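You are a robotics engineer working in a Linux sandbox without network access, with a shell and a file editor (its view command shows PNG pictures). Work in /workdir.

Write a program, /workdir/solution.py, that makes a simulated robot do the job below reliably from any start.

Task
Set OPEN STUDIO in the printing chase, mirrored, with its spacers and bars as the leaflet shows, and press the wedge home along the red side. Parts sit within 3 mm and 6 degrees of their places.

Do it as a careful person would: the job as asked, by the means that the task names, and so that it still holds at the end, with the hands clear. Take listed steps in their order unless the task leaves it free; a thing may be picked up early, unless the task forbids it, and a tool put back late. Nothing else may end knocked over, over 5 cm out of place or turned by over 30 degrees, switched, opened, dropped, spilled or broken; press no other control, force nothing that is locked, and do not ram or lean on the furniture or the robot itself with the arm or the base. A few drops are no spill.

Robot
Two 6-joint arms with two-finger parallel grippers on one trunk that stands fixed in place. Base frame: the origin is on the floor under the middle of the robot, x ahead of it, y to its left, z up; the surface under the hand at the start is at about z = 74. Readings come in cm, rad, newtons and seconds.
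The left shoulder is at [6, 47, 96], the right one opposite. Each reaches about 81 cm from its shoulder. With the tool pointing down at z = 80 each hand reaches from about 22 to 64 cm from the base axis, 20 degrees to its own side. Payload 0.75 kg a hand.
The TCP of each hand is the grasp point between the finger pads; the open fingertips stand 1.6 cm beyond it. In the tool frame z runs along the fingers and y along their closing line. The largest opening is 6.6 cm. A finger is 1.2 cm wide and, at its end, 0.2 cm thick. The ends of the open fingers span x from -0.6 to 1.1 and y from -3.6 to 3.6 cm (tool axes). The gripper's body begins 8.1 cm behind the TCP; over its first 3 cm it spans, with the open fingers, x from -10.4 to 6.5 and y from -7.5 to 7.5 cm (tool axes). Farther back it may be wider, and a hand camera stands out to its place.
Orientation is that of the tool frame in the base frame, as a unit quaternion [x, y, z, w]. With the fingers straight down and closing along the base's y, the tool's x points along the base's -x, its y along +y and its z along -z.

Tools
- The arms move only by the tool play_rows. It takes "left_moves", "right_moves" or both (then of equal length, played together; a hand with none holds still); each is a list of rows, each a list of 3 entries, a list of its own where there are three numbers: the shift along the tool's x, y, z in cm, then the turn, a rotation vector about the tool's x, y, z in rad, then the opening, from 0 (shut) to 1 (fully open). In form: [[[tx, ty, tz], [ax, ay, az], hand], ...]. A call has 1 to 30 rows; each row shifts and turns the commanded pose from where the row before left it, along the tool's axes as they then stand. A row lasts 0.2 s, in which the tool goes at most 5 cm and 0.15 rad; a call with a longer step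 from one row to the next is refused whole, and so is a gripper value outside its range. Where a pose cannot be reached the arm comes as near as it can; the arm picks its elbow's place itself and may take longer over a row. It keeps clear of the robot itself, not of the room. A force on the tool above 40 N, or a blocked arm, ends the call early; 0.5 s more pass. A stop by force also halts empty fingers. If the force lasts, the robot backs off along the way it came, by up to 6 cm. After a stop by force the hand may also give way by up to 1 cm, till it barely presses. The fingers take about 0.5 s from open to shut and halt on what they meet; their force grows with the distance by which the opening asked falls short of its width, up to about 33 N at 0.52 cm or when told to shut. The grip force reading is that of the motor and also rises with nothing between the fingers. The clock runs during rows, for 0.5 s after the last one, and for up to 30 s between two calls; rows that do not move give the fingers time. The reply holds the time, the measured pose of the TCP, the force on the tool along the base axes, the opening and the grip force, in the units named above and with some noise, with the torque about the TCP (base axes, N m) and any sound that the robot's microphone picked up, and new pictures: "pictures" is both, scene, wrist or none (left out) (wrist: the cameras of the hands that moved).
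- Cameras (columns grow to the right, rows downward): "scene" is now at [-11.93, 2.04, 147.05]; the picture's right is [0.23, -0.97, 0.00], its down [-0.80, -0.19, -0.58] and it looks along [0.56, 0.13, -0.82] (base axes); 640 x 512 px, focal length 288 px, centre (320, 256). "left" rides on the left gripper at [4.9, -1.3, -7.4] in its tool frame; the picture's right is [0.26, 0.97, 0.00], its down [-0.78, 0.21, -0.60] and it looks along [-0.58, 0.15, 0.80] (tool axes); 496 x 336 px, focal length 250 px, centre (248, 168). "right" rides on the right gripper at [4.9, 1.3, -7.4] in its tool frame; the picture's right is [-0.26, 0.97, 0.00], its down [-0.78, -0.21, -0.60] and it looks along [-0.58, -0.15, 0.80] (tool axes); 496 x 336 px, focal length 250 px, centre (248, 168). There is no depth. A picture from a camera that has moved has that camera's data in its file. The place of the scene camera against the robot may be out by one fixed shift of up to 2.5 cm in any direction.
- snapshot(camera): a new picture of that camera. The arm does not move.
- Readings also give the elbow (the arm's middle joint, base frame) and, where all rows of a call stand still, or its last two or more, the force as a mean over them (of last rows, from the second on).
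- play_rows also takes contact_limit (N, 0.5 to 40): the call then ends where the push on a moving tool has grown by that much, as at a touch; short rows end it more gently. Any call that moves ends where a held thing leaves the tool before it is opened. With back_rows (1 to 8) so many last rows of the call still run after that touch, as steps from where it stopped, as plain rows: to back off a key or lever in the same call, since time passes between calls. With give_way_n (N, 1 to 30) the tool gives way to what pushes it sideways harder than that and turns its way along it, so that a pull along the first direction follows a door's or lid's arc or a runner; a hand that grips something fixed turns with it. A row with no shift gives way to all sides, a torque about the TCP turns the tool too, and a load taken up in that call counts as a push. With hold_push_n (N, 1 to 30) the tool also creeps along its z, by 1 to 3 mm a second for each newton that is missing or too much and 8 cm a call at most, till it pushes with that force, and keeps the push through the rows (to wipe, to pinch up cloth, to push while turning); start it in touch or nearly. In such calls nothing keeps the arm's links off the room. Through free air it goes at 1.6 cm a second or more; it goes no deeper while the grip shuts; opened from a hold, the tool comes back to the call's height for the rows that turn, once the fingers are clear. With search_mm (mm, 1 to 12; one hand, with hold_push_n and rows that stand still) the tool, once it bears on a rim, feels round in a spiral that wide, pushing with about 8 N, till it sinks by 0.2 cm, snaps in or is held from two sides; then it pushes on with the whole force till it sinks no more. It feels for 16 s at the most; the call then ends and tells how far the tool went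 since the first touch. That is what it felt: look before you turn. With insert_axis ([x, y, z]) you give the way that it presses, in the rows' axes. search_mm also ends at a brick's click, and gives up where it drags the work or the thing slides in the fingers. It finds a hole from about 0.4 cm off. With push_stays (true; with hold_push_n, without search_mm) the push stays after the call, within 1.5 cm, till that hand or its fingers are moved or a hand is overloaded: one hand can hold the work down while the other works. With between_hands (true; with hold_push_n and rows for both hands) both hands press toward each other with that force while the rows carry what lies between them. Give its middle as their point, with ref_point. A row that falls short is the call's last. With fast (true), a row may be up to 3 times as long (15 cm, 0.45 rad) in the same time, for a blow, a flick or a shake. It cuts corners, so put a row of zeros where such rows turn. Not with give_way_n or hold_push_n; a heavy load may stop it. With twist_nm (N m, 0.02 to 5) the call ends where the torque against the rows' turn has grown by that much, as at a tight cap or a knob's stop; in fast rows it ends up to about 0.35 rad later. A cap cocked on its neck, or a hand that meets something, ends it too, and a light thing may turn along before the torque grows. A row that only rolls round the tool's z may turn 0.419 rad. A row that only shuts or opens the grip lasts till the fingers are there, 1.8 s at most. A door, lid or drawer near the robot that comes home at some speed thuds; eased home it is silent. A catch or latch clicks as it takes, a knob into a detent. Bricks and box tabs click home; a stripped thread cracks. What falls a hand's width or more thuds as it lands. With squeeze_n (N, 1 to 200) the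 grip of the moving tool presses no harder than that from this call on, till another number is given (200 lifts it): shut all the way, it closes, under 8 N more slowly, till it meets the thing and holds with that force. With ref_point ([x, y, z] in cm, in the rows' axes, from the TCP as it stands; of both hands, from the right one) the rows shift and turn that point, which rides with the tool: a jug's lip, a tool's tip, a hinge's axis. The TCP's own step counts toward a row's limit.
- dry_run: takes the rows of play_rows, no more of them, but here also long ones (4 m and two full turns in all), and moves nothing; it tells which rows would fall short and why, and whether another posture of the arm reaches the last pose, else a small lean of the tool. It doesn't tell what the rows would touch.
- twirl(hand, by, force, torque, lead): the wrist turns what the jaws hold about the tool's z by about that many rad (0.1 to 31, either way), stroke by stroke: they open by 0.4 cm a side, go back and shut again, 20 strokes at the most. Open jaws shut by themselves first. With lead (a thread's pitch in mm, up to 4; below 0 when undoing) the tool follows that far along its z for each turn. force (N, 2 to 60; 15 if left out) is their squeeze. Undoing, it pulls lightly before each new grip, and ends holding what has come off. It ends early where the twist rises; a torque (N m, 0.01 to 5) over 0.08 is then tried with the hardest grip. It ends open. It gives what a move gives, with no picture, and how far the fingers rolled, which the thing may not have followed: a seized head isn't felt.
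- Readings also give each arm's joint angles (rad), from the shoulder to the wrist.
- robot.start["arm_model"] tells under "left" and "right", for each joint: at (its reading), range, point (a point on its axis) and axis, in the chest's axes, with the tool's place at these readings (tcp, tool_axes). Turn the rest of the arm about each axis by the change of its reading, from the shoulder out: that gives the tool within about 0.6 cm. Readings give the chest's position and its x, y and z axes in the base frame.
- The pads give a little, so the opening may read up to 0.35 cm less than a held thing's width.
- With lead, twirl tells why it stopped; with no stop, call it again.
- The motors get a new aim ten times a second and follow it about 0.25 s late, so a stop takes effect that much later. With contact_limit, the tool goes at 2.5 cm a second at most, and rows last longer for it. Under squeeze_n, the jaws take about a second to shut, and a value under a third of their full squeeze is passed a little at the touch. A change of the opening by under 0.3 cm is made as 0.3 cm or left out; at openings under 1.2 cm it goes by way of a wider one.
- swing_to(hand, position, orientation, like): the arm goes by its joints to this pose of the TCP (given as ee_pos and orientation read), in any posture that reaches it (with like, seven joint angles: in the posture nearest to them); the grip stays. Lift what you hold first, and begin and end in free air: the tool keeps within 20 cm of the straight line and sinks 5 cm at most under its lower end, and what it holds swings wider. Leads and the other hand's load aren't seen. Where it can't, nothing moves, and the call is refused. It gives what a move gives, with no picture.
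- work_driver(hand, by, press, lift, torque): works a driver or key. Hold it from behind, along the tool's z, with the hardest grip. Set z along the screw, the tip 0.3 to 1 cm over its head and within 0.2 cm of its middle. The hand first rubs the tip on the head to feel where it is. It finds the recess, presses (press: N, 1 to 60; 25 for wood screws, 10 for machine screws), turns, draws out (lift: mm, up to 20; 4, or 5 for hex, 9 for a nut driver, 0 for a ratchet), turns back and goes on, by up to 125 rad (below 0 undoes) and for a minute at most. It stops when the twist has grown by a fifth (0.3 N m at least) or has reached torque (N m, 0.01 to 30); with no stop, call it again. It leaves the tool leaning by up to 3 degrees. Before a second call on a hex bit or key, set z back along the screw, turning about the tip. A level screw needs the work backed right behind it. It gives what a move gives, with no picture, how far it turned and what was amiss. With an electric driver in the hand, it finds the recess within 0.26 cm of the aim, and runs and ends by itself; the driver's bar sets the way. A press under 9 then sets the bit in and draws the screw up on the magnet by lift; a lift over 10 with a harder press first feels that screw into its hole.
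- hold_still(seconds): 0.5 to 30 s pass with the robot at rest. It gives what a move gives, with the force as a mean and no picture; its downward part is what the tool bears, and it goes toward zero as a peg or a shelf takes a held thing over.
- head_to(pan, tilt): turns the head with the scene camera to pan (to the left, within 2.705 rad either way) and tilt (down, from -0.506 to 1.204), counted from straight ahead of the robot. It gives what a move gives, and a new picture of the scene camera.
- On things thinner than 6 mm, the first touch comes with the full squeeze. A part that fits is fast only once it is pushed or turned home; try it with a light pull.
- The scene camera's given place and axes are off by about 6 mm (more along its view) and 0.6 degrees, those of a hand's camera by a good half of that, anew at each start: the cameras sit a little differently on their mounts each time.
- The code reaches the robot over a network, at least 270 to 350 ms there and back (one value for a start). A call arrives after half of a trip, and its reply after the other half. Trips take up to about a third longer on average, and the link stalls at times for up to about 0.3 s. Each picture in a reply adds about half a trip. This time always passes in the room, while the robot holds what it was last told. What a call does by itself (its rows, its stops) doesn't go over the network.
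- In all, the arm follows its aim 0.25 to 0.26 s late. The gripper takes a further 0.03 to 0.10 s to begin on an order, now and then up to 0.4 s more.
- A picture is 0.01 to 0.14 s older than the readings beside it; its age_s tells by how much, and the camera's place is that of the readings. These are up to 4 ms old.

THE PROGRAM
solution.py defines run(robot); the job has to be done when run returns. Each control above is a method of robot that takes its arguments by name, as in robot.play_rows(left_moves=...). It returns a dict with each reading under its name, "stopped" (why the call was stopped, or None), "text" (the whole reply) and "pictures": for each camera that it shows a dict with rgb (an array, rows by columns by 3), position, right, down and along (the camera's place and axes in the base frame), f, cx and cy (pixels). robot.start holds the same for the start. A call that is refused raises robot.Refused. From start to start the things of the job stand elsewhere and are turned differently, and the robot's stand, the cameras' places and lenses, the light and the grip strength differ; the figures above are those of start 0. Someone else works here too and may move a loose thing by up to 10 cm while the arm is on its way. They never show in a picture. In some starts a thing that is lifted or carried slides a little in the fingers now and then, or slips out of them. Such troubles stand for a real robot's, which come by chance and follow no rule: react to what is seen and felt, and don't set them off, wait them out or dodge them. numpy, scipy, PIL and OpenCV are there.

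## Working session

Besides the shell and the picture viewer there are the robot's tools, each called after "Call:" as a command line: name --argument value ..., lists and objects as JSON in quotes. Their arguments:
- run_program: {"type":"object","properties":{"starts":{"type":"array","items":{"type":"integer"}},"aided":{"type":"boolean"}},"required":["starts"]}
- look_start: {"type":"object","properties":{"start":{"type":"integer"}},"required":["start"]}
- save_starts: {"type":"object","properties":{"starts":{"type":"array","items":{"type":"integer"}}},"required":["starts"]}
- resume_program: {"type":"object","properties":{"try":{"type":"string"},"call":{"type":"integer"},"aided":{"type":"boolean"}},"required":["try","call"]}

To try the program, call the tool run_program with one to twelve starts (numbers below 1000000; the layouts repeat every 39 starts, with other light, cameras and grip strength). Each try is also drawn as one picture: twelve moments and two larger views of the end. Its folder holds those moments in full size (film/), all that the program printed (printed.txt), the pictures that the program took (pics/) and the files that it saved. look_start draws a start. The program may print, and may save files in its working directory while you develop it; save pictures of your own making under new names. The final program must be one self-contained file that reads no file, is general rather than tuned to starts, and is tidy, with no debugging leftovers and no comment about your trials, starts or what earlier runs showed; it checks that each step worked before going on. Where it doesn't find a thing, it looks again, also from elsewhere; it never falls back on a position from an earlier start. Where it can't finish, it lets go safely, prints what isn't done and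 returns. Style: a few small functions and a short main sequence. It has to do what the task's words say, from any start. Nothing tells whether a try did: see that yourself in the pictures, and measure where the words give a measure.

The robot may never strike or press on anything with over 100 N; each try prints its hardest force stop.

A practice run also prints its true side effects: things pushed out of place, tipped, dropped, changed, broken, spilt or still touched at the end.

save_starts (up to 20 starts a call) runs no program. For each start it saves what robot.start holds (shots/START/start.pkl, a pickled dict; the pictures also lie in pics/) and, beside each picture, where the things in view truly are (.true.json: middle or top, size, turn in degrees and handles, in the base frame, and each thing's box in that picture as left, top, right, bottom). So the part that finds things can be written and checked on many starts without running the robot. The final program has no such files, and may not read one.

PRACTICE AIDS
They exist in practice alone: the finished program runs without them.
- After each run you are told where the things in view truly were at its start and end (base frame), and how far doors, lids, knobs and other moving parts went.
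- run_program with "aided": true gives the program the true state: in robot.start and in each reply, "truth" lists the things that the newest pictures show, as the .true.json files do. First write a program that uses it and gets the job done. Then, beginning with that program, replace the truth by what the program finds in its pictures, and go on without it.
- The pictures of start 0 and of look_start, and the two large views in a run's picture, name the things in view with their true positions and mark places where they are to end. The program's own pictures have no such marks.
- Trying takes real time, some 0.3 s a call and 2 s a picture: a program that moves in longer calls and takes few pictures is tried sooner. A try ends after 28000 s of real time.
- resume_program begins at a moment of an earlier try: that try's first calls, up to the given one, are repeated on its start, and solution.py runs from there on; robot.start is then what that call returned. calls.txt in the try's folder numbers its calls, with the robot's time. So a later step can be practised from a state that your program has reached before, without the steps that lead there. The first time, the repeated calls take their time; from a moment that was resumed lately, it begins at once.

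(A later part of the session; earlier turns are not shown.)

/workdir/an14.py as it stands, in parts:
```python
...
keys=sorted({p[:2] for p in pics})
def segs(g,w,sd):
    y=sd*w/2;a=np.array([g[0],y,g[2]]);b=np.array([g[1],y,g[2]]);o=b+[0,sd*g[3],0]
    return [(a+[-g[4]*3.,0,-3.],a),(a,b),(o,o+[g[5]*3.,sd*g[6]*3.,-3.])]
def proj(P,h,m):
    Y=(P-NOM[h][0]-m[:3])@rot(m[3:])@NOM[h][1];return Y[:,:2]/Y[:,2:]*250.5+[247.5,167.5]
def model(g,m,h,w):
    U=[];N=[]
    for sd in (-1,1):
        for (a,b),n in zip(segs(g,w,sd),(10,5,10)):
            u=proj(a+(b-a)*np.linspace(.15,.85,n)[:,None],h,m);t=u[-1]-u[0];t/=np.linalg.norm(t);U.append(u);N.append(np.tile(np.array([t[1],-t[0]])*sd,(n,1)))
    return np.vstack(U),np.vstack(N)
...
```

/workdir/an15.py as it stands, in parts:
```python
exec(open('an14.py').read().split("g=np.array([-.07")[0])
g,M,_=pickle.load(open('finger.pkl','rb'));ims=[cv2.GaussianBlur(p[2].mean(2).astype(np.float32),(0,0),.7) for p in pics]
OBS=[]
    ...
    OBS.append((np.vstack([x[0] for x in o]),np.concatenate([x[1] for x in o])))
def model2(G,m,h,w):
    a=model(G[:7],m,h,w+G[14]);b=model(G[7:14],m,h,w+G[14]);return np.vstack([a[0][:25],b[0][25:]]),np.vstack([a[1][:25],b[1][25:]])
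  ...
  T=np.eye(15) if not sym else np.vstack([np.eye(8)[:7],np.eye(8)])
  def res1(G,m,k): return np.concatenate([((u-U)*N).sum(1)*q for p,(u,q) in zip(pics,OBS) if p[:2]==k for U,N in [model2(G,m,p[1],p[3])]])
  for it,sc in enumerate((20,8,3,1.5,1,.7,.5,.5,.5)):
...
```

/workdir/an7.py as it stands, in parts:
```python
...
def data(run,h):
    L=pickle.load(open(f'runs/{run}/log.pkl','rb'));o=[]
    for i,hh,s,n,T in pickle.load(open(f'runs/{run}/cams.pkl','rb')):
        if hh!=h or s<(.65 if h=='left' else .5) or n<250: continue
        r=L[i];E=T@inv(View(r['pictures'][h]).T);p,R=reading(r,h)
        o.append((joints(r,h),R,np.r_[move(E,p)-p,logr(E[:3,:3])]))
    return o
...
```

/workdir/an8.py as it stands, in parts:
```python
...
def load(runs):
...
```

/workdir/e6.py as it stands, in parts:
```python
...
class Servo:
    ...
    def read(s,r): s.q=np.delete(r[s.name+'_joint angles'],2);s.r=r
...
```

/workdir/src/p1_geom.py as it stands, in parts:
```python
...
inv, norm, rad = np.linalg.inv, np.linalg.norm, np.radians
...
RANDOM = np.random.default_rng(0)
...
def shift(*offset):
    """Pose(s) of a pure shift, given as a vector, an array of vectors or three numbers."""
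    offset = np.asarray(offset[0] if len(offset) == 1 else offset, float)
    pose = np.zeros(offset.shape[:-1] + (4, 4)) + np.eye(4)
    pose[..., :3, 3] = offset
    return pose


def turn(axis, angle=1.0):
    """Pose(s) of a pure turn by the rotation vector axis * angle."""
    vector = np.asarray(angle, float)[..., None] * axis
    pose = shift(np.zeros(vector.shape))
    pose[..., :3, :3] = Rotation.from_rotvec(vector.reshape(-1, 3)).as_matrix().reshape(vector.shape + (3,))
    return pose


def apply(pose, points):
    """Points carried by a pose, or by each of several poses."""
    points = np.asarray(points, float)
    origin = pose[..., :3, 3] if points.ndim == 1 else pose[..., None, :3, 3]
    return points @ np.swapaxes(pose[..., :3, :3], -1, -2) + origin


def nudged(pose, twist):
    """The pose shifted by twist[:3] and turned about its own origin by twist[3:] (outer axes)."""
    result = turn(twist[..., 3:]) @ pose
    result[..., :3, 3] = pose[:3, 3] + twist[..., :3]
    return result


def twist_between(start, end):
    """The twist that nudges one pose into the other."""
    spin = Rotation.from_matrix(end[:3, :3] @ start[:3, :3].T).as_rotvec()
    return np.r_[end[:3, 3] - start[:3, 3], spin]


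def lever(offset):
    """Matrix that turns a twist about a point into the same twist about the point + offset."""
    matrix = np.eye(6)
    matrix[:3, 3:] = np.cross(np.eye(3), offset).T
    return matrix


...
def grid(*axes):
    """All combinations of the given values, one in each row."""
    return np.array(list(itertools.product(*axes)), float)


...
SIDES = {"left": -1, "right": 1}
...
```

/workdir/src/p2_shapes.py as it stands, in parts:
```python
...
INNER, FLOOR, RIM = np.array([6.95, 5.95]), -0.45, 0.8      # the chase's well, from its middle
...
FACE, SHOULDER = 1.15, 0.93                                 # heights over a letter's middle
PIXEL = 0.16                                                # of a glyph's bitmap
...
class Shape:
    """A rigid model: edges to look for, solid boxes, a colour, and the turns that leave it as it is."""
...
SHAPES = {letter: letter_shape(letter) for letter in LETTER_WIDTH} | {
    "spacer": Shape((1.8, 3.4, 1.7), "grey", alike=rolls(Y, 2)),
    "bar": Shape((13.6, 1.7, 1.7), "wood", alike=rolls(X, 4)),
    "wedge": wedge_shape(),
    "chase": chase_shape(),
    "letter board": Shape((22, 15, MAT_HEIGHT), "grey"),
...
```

View /workdir/v/a.png

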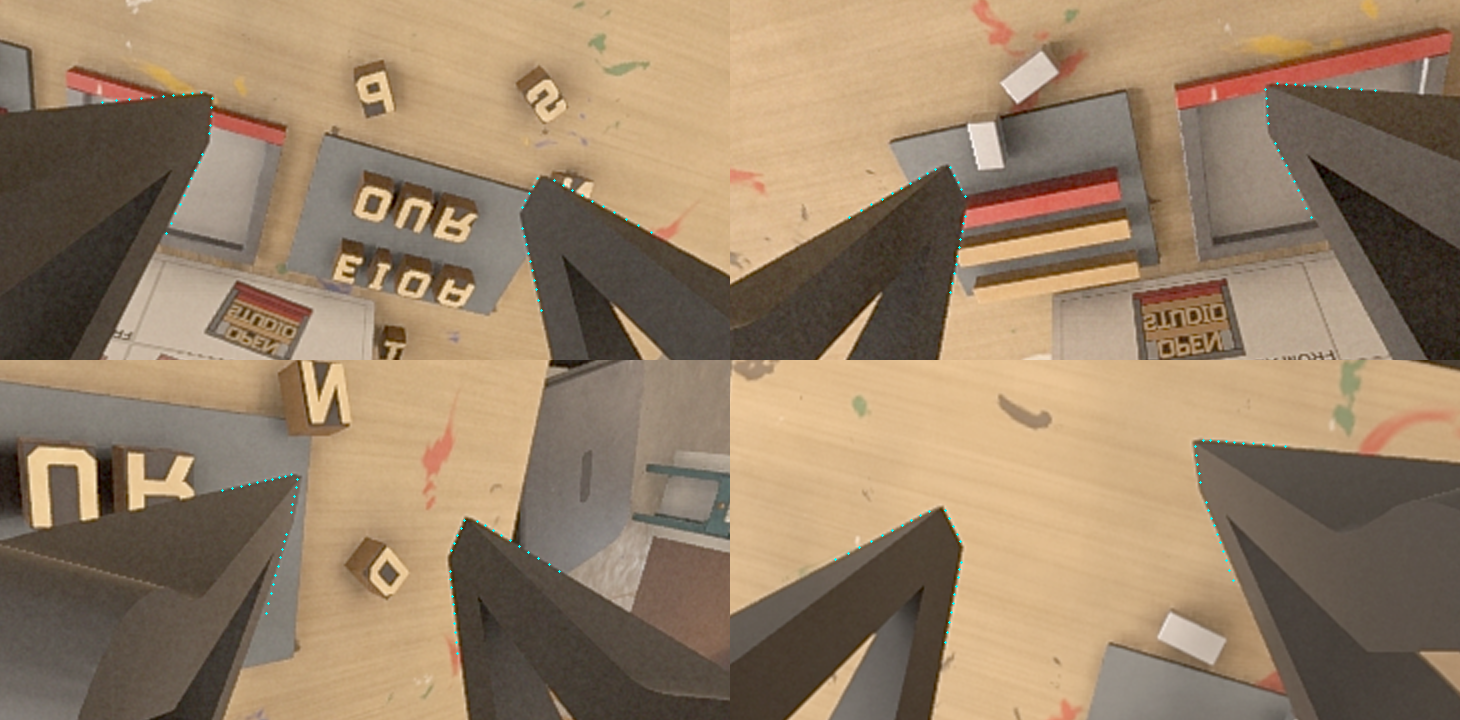

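```bash
cd /workdir && python3 - <<'E'
s=open('an15.py').read()
a=s.index('def model2');b=s.index('  def res1')
s=s[:a]+'''def segs(g,w,sd):
    y=sd*w/2;a=np.array([g[0],y,g[2]]);b=np.array([g[1],y,g[2]+g[9]]);o=b+[0,sd*g[3],0]
    return [(a+[-g[4]*3.,sd*g[7]*3,-3.],a),(a,b),(o,o+[g[5]*3.,sd*g[6]*3.,-3.])]
def model2(G,m,h,w): return model(G,m,h,w+G[8])
for sym in (0,1):
  G=np.r_[g,0,0,0];M={k:np.zeros(6) for k in keys};pri=np.r_[[1/.25]*3,[1/.003]*3]*.5
  T=np.eye(10) if not sym else np.eye(10)[:,:9]
'''+s[b:]
s=s.replace("g,M,_=pickle.load(open('finger.pkl','rb'));","g,M,_=pickle.load(open('finger.pkl','rb'));g=np.r_[g];")
open('an15.py','w').write(s)
E
python3 an15.py
```

```text
left [ 4.85 -1.28 -7.4 ] [165.18, 36.63, -90.03] [0.02 0.02 0.02]
right [ 4.85  1.29 -7.37] [-165.18, 36.64, -89.96] [0.02 0.02 0.03]
[-0.139, 0.839, 1.587, 0.217, 0.343, 0.204, 0.428, 0.091, -0.012, -0.011] 0.17152029022816834 0.025625
left [-0.01 -0.01 -0.03 -0.01 -0.    0.02] [0.25 0.21 0.43 0.1  0.05 0.17] 1.5446734088928502
right [ 0.01 -0.04  0.03  0.    0.    0.02] [0.27 0.2  0.37 0.13 0.06 0.23] 0.9030061177257829
[-0.14, 0.837, 1.582, 0.214, 0.344, 0.204, 0.428, 0.092, -0.012, 0.0] 0.17085736190894313 0.025416666666666667
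left [-0.01 -0.01 -0.03 -0.01 -0.    0.02] [0.25 0.21 0.43 0.1  0.05 0.16] 1.5447733200915412
right [ 0.01 -0.04  0.03  0.    0.    0.02] [0.27 0.2  0.37 0.13 0.06 0.23] 0.9032862287738596
```

View /workdir/v/a.png

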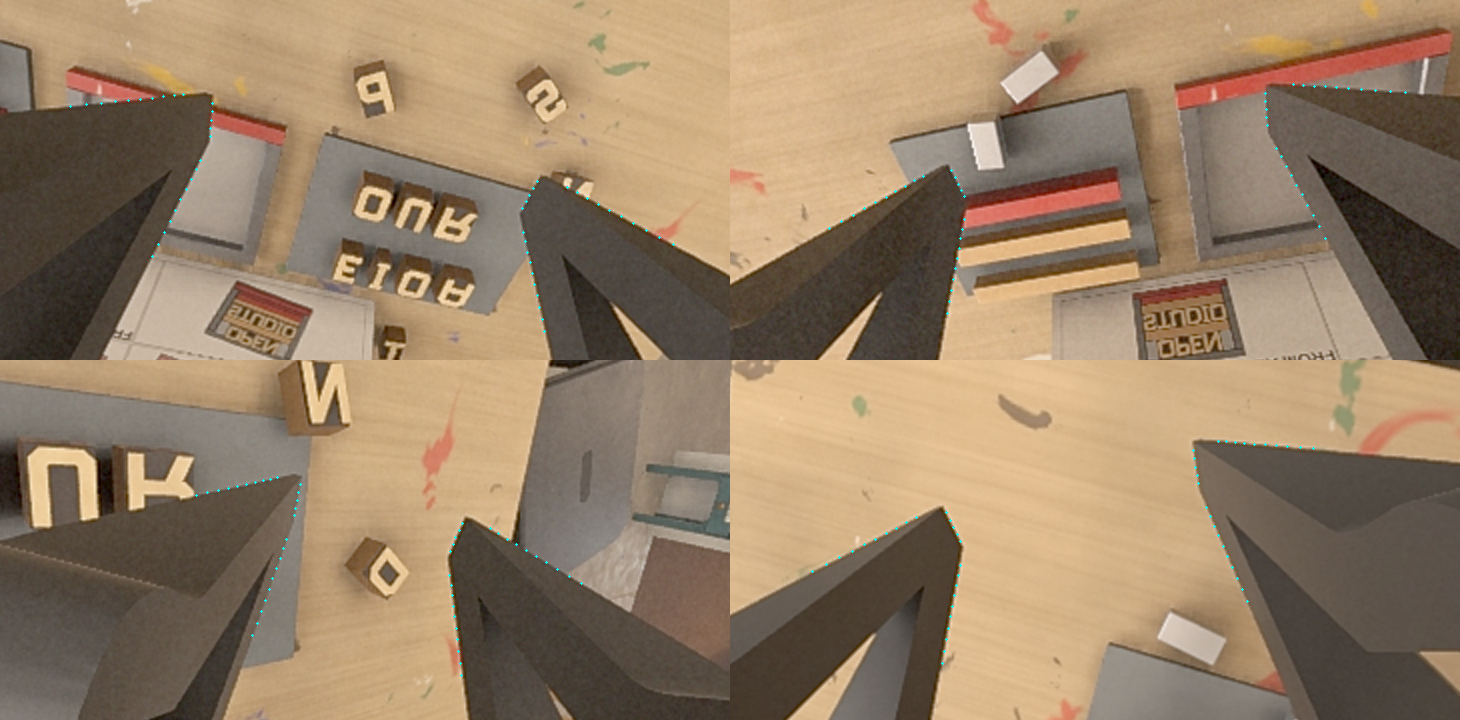

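```bash
cd /workdir
cat >> src/p2_shapes.py <<'E'


# ---------------------------------------------------------------- shape of the hand

OPENING, TIP, TIP_MIDDLE = 6.6, 1.585, 0.35     # widest gap; z of the fingertips and x of their middle


def finger_section(rise):
    """Corners of a finger's cross-section at a height over its tip; y counts from its inner face."""
    inner, outer = 0.092 * rise, 0.21 + 0.428 * min(rise, 6)
    back, front = -0.14 - 0.344 * rise, 0.84 + 0.204 * rise
    return [(x, y, TIP - rise) for x in (back, front) for y in (inner, outer)]


def both_fingers(points, width):
    points = np.array(points, float) + Y * width / 2
    return points, points * (1, -1, 1)


def fingertip_shape():
    """The outline that the open fingertips show to their own camera."""
    (back, _, front, outer), (back_up, _, _, outer_up) = finger_section(0), finger_section(3)
    left, right = both_fingers([back_up, back, back, front, outer, outer_up], OPENING)
    ends = np.r_[left, right[::-1]].reshape(-1, 2, 3)
    return Shape((2, 8, 4), "dark", [(a, b, -Z, Z, -1) for a, b in ends], [(Z * 9, Z * 10)])


def hand_balls(width):
    """Balls (x, y, z, radius) that fill the hand: fingers, rails, bracket, camera and wrist."""
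    corners = np.array([finger_section(rise) for rise in (0, 0.4, 0.8, 1.3, 2, 2.8, 3.7, 4.7, 6, 7.5, 9)])
    finger = np.r_[corners.reshape(-1, 3), (corners[:, :2] + corners[:, 2:]).reshape(-1, 3) / 2]
    fingers = np.vstack(both_fingers(finger, width))
    body = [(grid((-2.4, 0.4), np.linspace(-6.2, 6.2, 7), (-9.5, -11.5)), 1.8),
            (grid((-8.6, -6.6, -4.6), (-0.8, 0.8), (-9.7, -12)), 2.1),
            (grid((3, 5), (-1.8, 0, 1.8), (-9.2, -11.5)), 2.0),
            (grid((0,), (0,), (-14, -17, -20)), 4.5)]
    return np.vstack([np.c_[points, np.full(len(points), size)] for points, size in [(fingers, 0)] + body])


FINGERTIPS = fingertip_shape()
E
cat > src/p3_vision.py <<'E'


# ---------------------------------------------------------------- fitting shapes to a picture

@dataclass
class Match:
    pose: np.ndarray
    score: float            # share of the visible edges that the picture bears out
    count: int              # edge points in view
    weight: np.ndarray      # information matrix of a twist of the pose
    pull: np.ndarray        # gradient that goes with it


class Picture:
    """A hand camera's picture, with the camera's pose and the pixels that the fingers leave clear."""

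    def __init__(self, data, pose):
        self.pose, self.focal = pose, data["f"]
        self.centre = np.array([data["cx"], data["cy"]]) - 0.5
        self.image = cv2.GaussianBlur(np.float32(data["rgb"]), (0, 0), 0.6)
        self.log = np.log(self.image + 20)
        soft = cv2.GaussianBlur(self.log, (0, 0), 1.3)
        self.slope = np.stack([np.gradient(soft, axis=1), np.gradient(soft, axis=0)], -1)
        self.clear = np.zeros(self.image.shape[:2], np.float32)
        self.clear[3:-3, 3:-3] = 1
        self.colours = {}

    @property
    def eye(self):
        return self.pose[:3, 3]

    def project(self, points):
        local = (points - self.eye) @ self.pose[:3, :3]
        return local[..., :2] / np.maximum(local[..., 2:], 0.2) * self.focal + self.centre

    def sample(self, layer, pixels):
        flat = np.float32(np.clip(pixels, -9, 9999)).reshape(len(pixels), -1, 2)
        values = cv2.remap(layer, flat, None, cv2.INTER_LINEAR) if flat.size else np.zeros(0)
        return values.reshape(pixels.shape[:-1] + layer.shape[2:])

    def mask_fingers(self, hand_pose, width):
        knuckle = grid((-2.5, 2.5), (0.6, 3.2), (-3.8, -6.5))
        for part in (finger_section(0) + finger_section(8), knuckle):
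            for points in both_fingers(part, width):
                hull = cv2.convexHull(np.int32(np.round(self.project(apply(hand_pose, points)))))
                cv2.fillConvexPoly(self.clear, hull, 0)
        self.clear = cv2.erode(self.clear, np.ones((7, 7)))

    def sort_colours(self, wood):
        """Rate each pixel as red, grey, wood and dark, against the log colour of the table."""
        red, green, blue = np.moveaxis(self.log - wood, -1, 0)
        redness, greyness = red - green, blue - red

        def ramp(value, low, high):
            return np.float32(np.clip((value - low) / (high - low), 0, 1))
        self.colours = {"red": ramp(redness, 0.2, 0.4), "grey": ramp(greyness, 0.15, 0.35) * ramp(redness, 0.1, 0),
                        "wood": ramp(greyness, 0.3, 0.15) * ramp(redness, 0.3, 0.2),
                        "dark": ramp(red, -0.25, -0.55) * ramp(redness, 0.45, 0.3)}

    def sees(self, points, solids):
        """Which points lie in the clear part of the picture with none of the solids in front."""
        seen = self.sample(self.clear, self.project(points)) > 0.99
        seen[seen] = ~solids.hide(self.eye, points[seen])
        return seen


class Solids:
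    """The boxes of some shapes at their poses, for tests of sight and of clearance."""

    def __init__(self, placed):
        boxes = [(inv(pose), box) for shape, pose in placed for box in shape.boxes]
        self.frames = np.array([frame for frame, _ in boxes]).reshape(-1, 4, 4)
        self.low, self.high = np.array([box for _, box in boxes]).reshape(-1, 2, 1, 3).swapaxes(0, 1)

    def hide(self, eye, points):
        origin = apply(self.frames, eye[None])
        rays = apply(self.frames, points) - origin + 1e-9
        a, b = (self.low + 0.03 - origin) / rays, (self.high - 0.03 - origin) / rays
        enter, leave = np.minimum(a, b).max(2), np.maximum(a, b).min(2)
        return ((enter < leave) & (enter < 1) & (leave > 0)).any(0)

    def distance(self, points):
        """Distance of each point from the nearest box; below zero inside one."""
        local = apply(self.frames, points)
        beyond = np.maximum(self.low - local, local - self.high)
        return (norm(np.maximum(beyond, 0), axis=2) + np.minimum(beyond.max(2), 0)).min(0, initial=99)


def edge_points(picture, shape, pose, others, spacing=4):
    """Visible points on a shape's edges, in its own frame, with their edges' directions and tones."""
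    sight = apply(inv(pose), picture.eye) - shape.start
    left, right = (sight * shape.left).sum(1), (sight * shape.right).sum(1)
    used = (left > np.maximum(right, 0)) & ((shape.tone >= 0) | (right < 0))
    start, span, tone = shape.start[used], (shape.end - shape.start)[used], shape.tone[used]
    length = norm(picture.project(apply(pose, start + span)) - picture.project(apply(pose, start)), axis=1)
    counts = np.where(length > 3, np.clip((length - 2) // spacing, 1, 40), 0).astype(int)
    edge = np.repeat(np.arange(len(counts)), counts)
    along = (np.arange(len(edge)) - (np.cumsum(counts) - counts)[edge] + 1) / (counts[edge] + 1)
    points = start[edge] + along[:, None] * span[edge]
    seen = picture.sees(apply(pose, points), Solids(others + [(shape, pose)]))
    return points[seen], span[edge][seen], tone[edge][seen]


def edge_pixels(picture, pose, points, spans):
    """Pixels of edge points, and unit normals there that point to the left of the edges."""
    pixels = picture.project(apply(pose, points))
    along = picture.project(apply(pose, points + 0.01 * spans)) - pixels
    return pixels, along[:, ::-1] * (1, -1) / (norm(along, axis=1, keepdims=True) + 1e-9)


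def edge_offsets(picture, pixels, normals, tones, reach):
    """Distance along each normal to the likeliest edge in the picture, and that edge's strength."""
    steps = np.arange(-reach - 1.5, reach + 1.6, 0.5)
    line = pixels[:, None] + steps[:, None] * normals[:, None]
    aside = (normals[:, ::-1] * (1.2, -1.2))[:, None]
    profile = sum(picture.sample(picture.image, line + k * aside) for k in (-1, 0, 1)) / 3
    change = profile[:, 2:] - profile[:, :-2]
    slope = norm(change, axis=2) * (change.sum(2) * tones[:, None] >= 0)
    before, peak, after = slope[:, :-2], slope[:, 1:-1], slope[:, 2:]
    strength = np.minimum(peak / (norm(profile[:, 2:-2], axis=2) + 40) / 0.07, 1)
    strength *= (peak > before) & (peak >= after) & (strength > 0.25)
    offset = (steps[2:-2] + 0.25 * (before - after) / np.minimum(before - 2 * peak + after, -1e-6)) * (strength > 0)
    best = np.arange(len(pixels)), (strength * np.exp(-1.4 * (offset / reach) ** 2)).argmax(1)
    return offset[best], strength[best]


def edge_jacobian(picture, pose, points, normals):
    """Shift of each edge point along its normal, in pixels, for a twist of the pose."""
    arms = points @ pose[:3, :3].T
    local = (arms + pose[:3, 3] - picture.eye) @ picture.pose[:3, :3]
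    slope = np.c_[normals, -(normals * local[:, :2]).sum(1) / local[:, 2]] * picture.focal / local[:, 2:]
    slope = slope @ picture.pose[:3, :3].T
    return np.c_[slope, np.cross(arms, slope)]


def coarse_search(picture, shape, pose, spread, others):
    """The pose, drawn with the given covariance, whose edges lie best on the picture's."""
    points, spans, tones = (a[::1 + len(a) // 90] for a in edge_points(picture, shape, pose, others, 6))
    if len(points) < 8:
        return pose
    normals, root = edge_pixels(picture, pose, points, spans)[1], np.linalg.cholesky(spread)
    draws = np.zeros((1, 6))
    for scale, count in ((1.2, 600), (0.4, 30), (0.15, 20)):
        draws = np.r_[draws, np.repeat(draws, count, 0) + RANDOM.normal(0, scale, (count * len(draws), 6))]
        pixels = picture.project(apply(nudged(pose, draws @ root.T), points))
        column, row = np.moveaxis(np.clip(pixels + 0.5, 0, np.array(picture.clear.shape[::-1]) - 1).astype(int), -1, 0)
        slope = np.einsum("knca,na->knc", picture.slope[row, column], np.float32(normals))
        slope = np.where(tones == 0, norm(slope, axis=2), slope.sum(2) * tones * 0.58)
        rating = (np.tanh(slope / 0.15) * picture.clear[row, column]).mean(1) - 0.003 * (draws ** 2).sum(1)
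        draws = draws[np.argsort(-rating)[:10]]
    return nudged(pose, root @ draws[0])


def fit(picture, shape, guess, spread, others=(), search=True):
    """Fit a shape's edges to the picture, from a guess of its pose with the given covariance."""
    others, prior = list(others), inv(spread)
    pose = coarse_search(picture, shape, guess, spread, others) if search else guess
    for reach in (4, 3, 2, 2):
        points, spans, tones = edge_points(picture, shape, pose, others)
        if len(points) < 8:
            return Match(guess, 0.0, len(points), np.zeros((6, 6)), np.zeros(6))
        pixels, normals = edge_pixels(picture, pose, points, spans)
        offsets, strengths = edge_offsets(picture, pixels, normals, tones, reach)
        slopes, away, step = edge_jacobian(picture, pose, points, normals), twist_between(guess, pose), np.zeros(6)
        for _ in range(4):
            rest = offsets - slopes @ step
            trust = strengths / (1 + (rest / (0.3 * reach)) ** 2) * 4 / (1 + len(points) / 60)
            weight = slopes.T @ (slopes * trust[:, None])
            step = np.linalg.solve(weight + prior, slopes.T @ (trust * offsets) - prior @ away)
        pose, rest = nudged(pose, step), offsets - slopes @ step
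    score = np.mean(np.minimum(2 * strengths, 1) * np.exp(-(rest / 1.1) ** 4))
    return Match(pose, score, len(points), weight, slopes.T @ (trust * rest))


def glyph_likeness(picture, shape, pose, others=()):
    """Correlation of a letter's face with the picture; None if too little of the face shows."""
    rows, columns = shape.glyph.shape
    cells = grid(np.arange(rows) - (rows - 1) / 2, np.arange(columns) - (columns - 1) / 2)[:, ::-1] * PIXEL
    points, sight = apply(pose, np.c_[cells, np.full(len(cells), FACE)]), picture.eye - pose[:3, 3]
    seen = picture.sees(points, Solids(others))
    if seen.mean() < 0.6 or sight @ pose[:3, 2] < 0.4 * norm(sight):
        return None
    shades = picture.sample(picture.image, picture.project(points[seen]))[:, 0]
    return np.corrcoef(shades + RANDOM.normal(0, 2, len(shades)), shape.glyph.ravel()[seen])[0, 1]


def colour_likeness(picture, shape, pose, others=()):
    """Share of a thing's visible surface that has its colour; None if too little of it shows."""
    colour, steps = shape.colour, (-0.7, -0.35, 0, 0.35, 0.7)
    if shape is SHAPES["chase"]:
        colour, points = "red", grid(np.linspace(-7, 7, 15), (-INNER[1] - 0.6,), (RIM,))
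    elif shape is SHAPES["leaflet"]:
        points = grid(np.linspace(-20, 20, 21), (-5.6,), (-13.8,))
    else:
        faces = np.vstack([np.roll(grid(steps, steps, (-1, 1)), k, 1) for k in range(3)])
        points = faces[(faces[:, 2] < 1) | (shape.glyph is None)] * shape.half
    points = apply(pose, points)
    points = points[picture.sees(points, Solids(list(others) + [(shape, pose)]))]
    return picture.sample(picture.colours[colour], picture.project(points)).mean() if len(points) > 3 else None
E
cat > an16.py <<'E'
import pickle,time
exec(''.join(open(f'src/{n}.py').read() for n in ('p1_geom','p2_shapes','p3_vision')))
np.set_printoptions(precision=2,suppress=True,linewidth=200)
def nominal(s): return shift(4.85,1.285*s,-7.385)@turn(Z,rad(-165.18*s))@turn(Y,rad(36.63))@turn(Z,-np.pi/2)
def mount(data,s):
    p=Picture(data,nominal(s));L=lever(-p.eye);S=L@np.diag([.3,.3,.45,.003,.003,.003])**2@L.T
    m=fit(p,FINGERTIPS,np.eye(4),S);return inv(m.pose)@nominal(s),m
if __name__=='__main__':
    G,M=pickle.load(open('finger2.pkl','rb'));o=[];t=time.time()
    for st in range(39):
        r=pickle.load(open(f'shots/{st}/start.pkl','rb'))
        for h,s in SIDES.items():
            C,m=mount(r['pictures'][h],s);o.append((round(m.score,2),m.count,st,h,C[:3,3]-nominal(s)[:3,3]-M[st,h][:3]))
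    print(time.time()-t,np.median([x[0] for x in o]),np.median([abs(x[4]) for x in o],0))
    for x in sorted(o,key=lambda x:-norm(x[4]))[:8]: print(x)
    L=pickle.load(open('runs/006_start5/log.pkl','rb'));out=[]
    for r in [r for r in L[1:] if r['tag'] and 'finger' in r['tag']][:6]:
        h=r['cmd'][0];C,m=mount(L[0]['pictures'][h],SIDES[h]);p=Picture(r['pictures'][h],C);p.mask_fingers(np.eye(4),r[h+'_width'])
        im=np.clip(255*(p.image/255.)**.6,0,255).astype(np.uint8);im[(cv2.dilate(p.clear,np.ones((3,3)))!=p.clear)]=(0,255,255);out.append(im)
    cv2.imwrite('v/a.png',np.vstack([np.hstack(out[:3]),np.hstack(out[3:])])[...,::-1])
E
python3 an16.py
```

```text
1.581507682800293 0.21 [0.47 0.52 0.48]
(np.float64(0.38), 69, 14, 'left', array([ 1.  , -0.99, -1.67]))
(np.float64(0.16), 97, 36, 'right', array([-0.57,  0.78,  1.43]))
(np.float64(0.25), 77, 7, 'right', array([ 0.19, -0.7 , -1.39]))
(np.float64(0.19), 95, 27, 'right', array([ 0.85, -0.62,  1.09]))
(np.float64(0.26), 79, 28, 'right', array([ 0.38,  0.21, -1.42]))
(np.float64(0.14), 77, 29, 'left', array([ 1.11, -0.4 , -0.83]))
(np.float64(0.15), 78, 32, 'left', array([-1.29,  0.01, -0.61]))
(np.float64(0.19), 94, 6, 'right', array([ 1.38, -0.12,  0.2 ]))
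```

View /workdir/v/a.png

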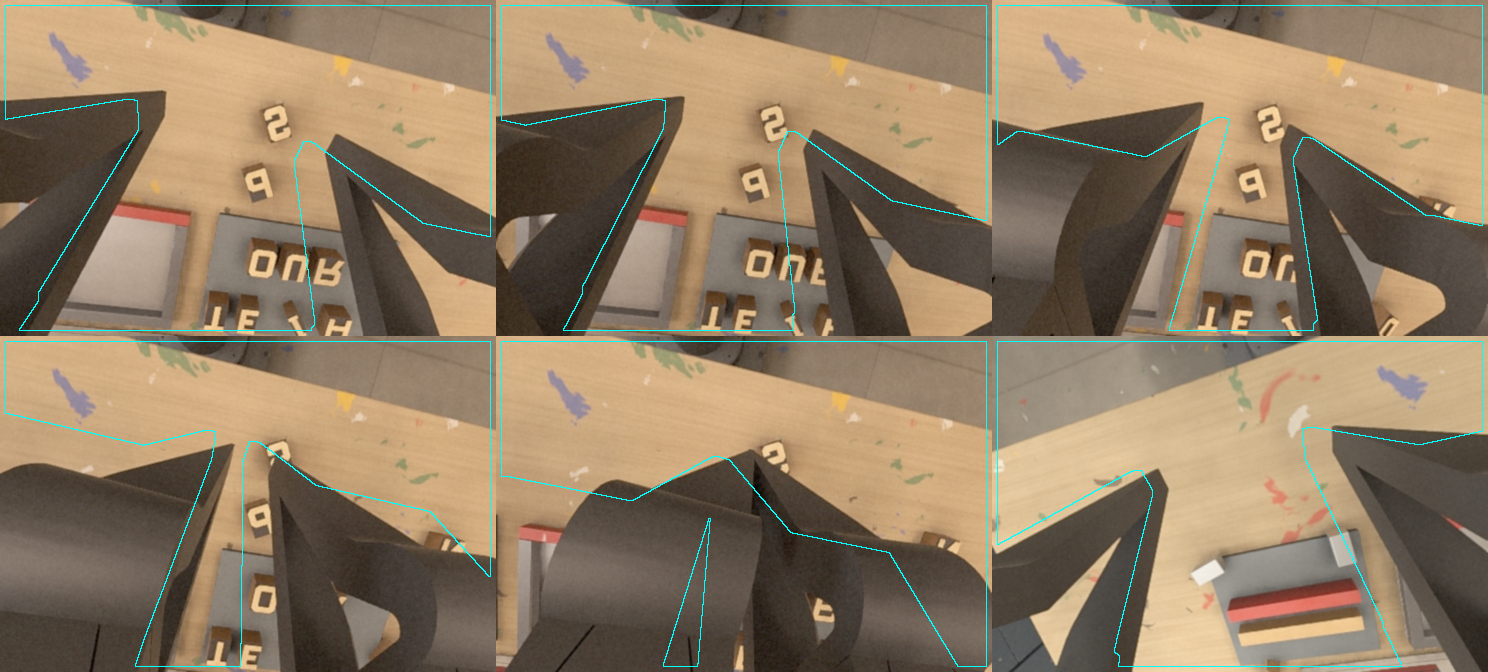

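```bash
cd /workdir && sed -i 's/ends = np.r_\[left, right\[::-1\]\]/ends = np.r_[left[::-1], right]/' src/p2_shapes.py && sed -i 's/knuckle = grid((-2.5, 2.5), (0.6, 3.2), (-3.8, -6.5))/knuckle = [(x, y, z) for x, z in ((-2, -4), (1.8, -3.9), (2.3, -4.5), (2.5, -7)) for y in (0.6, 2.9)]/' src/p3_vision.py && python3 an16.py
```

```text
1.589597463607788 0.98 [0.01 0.01 0.02]
(np.float64(0.97), 96, 23, 'left', array([-0.45,  0.58,  1.32]))
(np.float64(0.98), 76, 35, 'left', array([0.9 , 0.26, 0.98]))
(np.float64(0.87), 97, 13, 'right', array([-0.23, -0.33,  0.8 ]))
(np.float64(0.83), 94, 35, 'right', array([-0.22, -0.33,  0.79]))
(np.float64(0.94), 75, 34, 'right', array([ 0.26,  0.3 , -0.75]))
(np.float64(1.0), 101, 33, 'left', array([-0.22, -0.14,  0.63]))
(np.float64(0.99), 103, 21, 'left', array([-0.05,  0.12,  0.22]))
(np.float64(0.99), 77, 32, 'left', array([ 0.01, -0.  , -0.05]))
```

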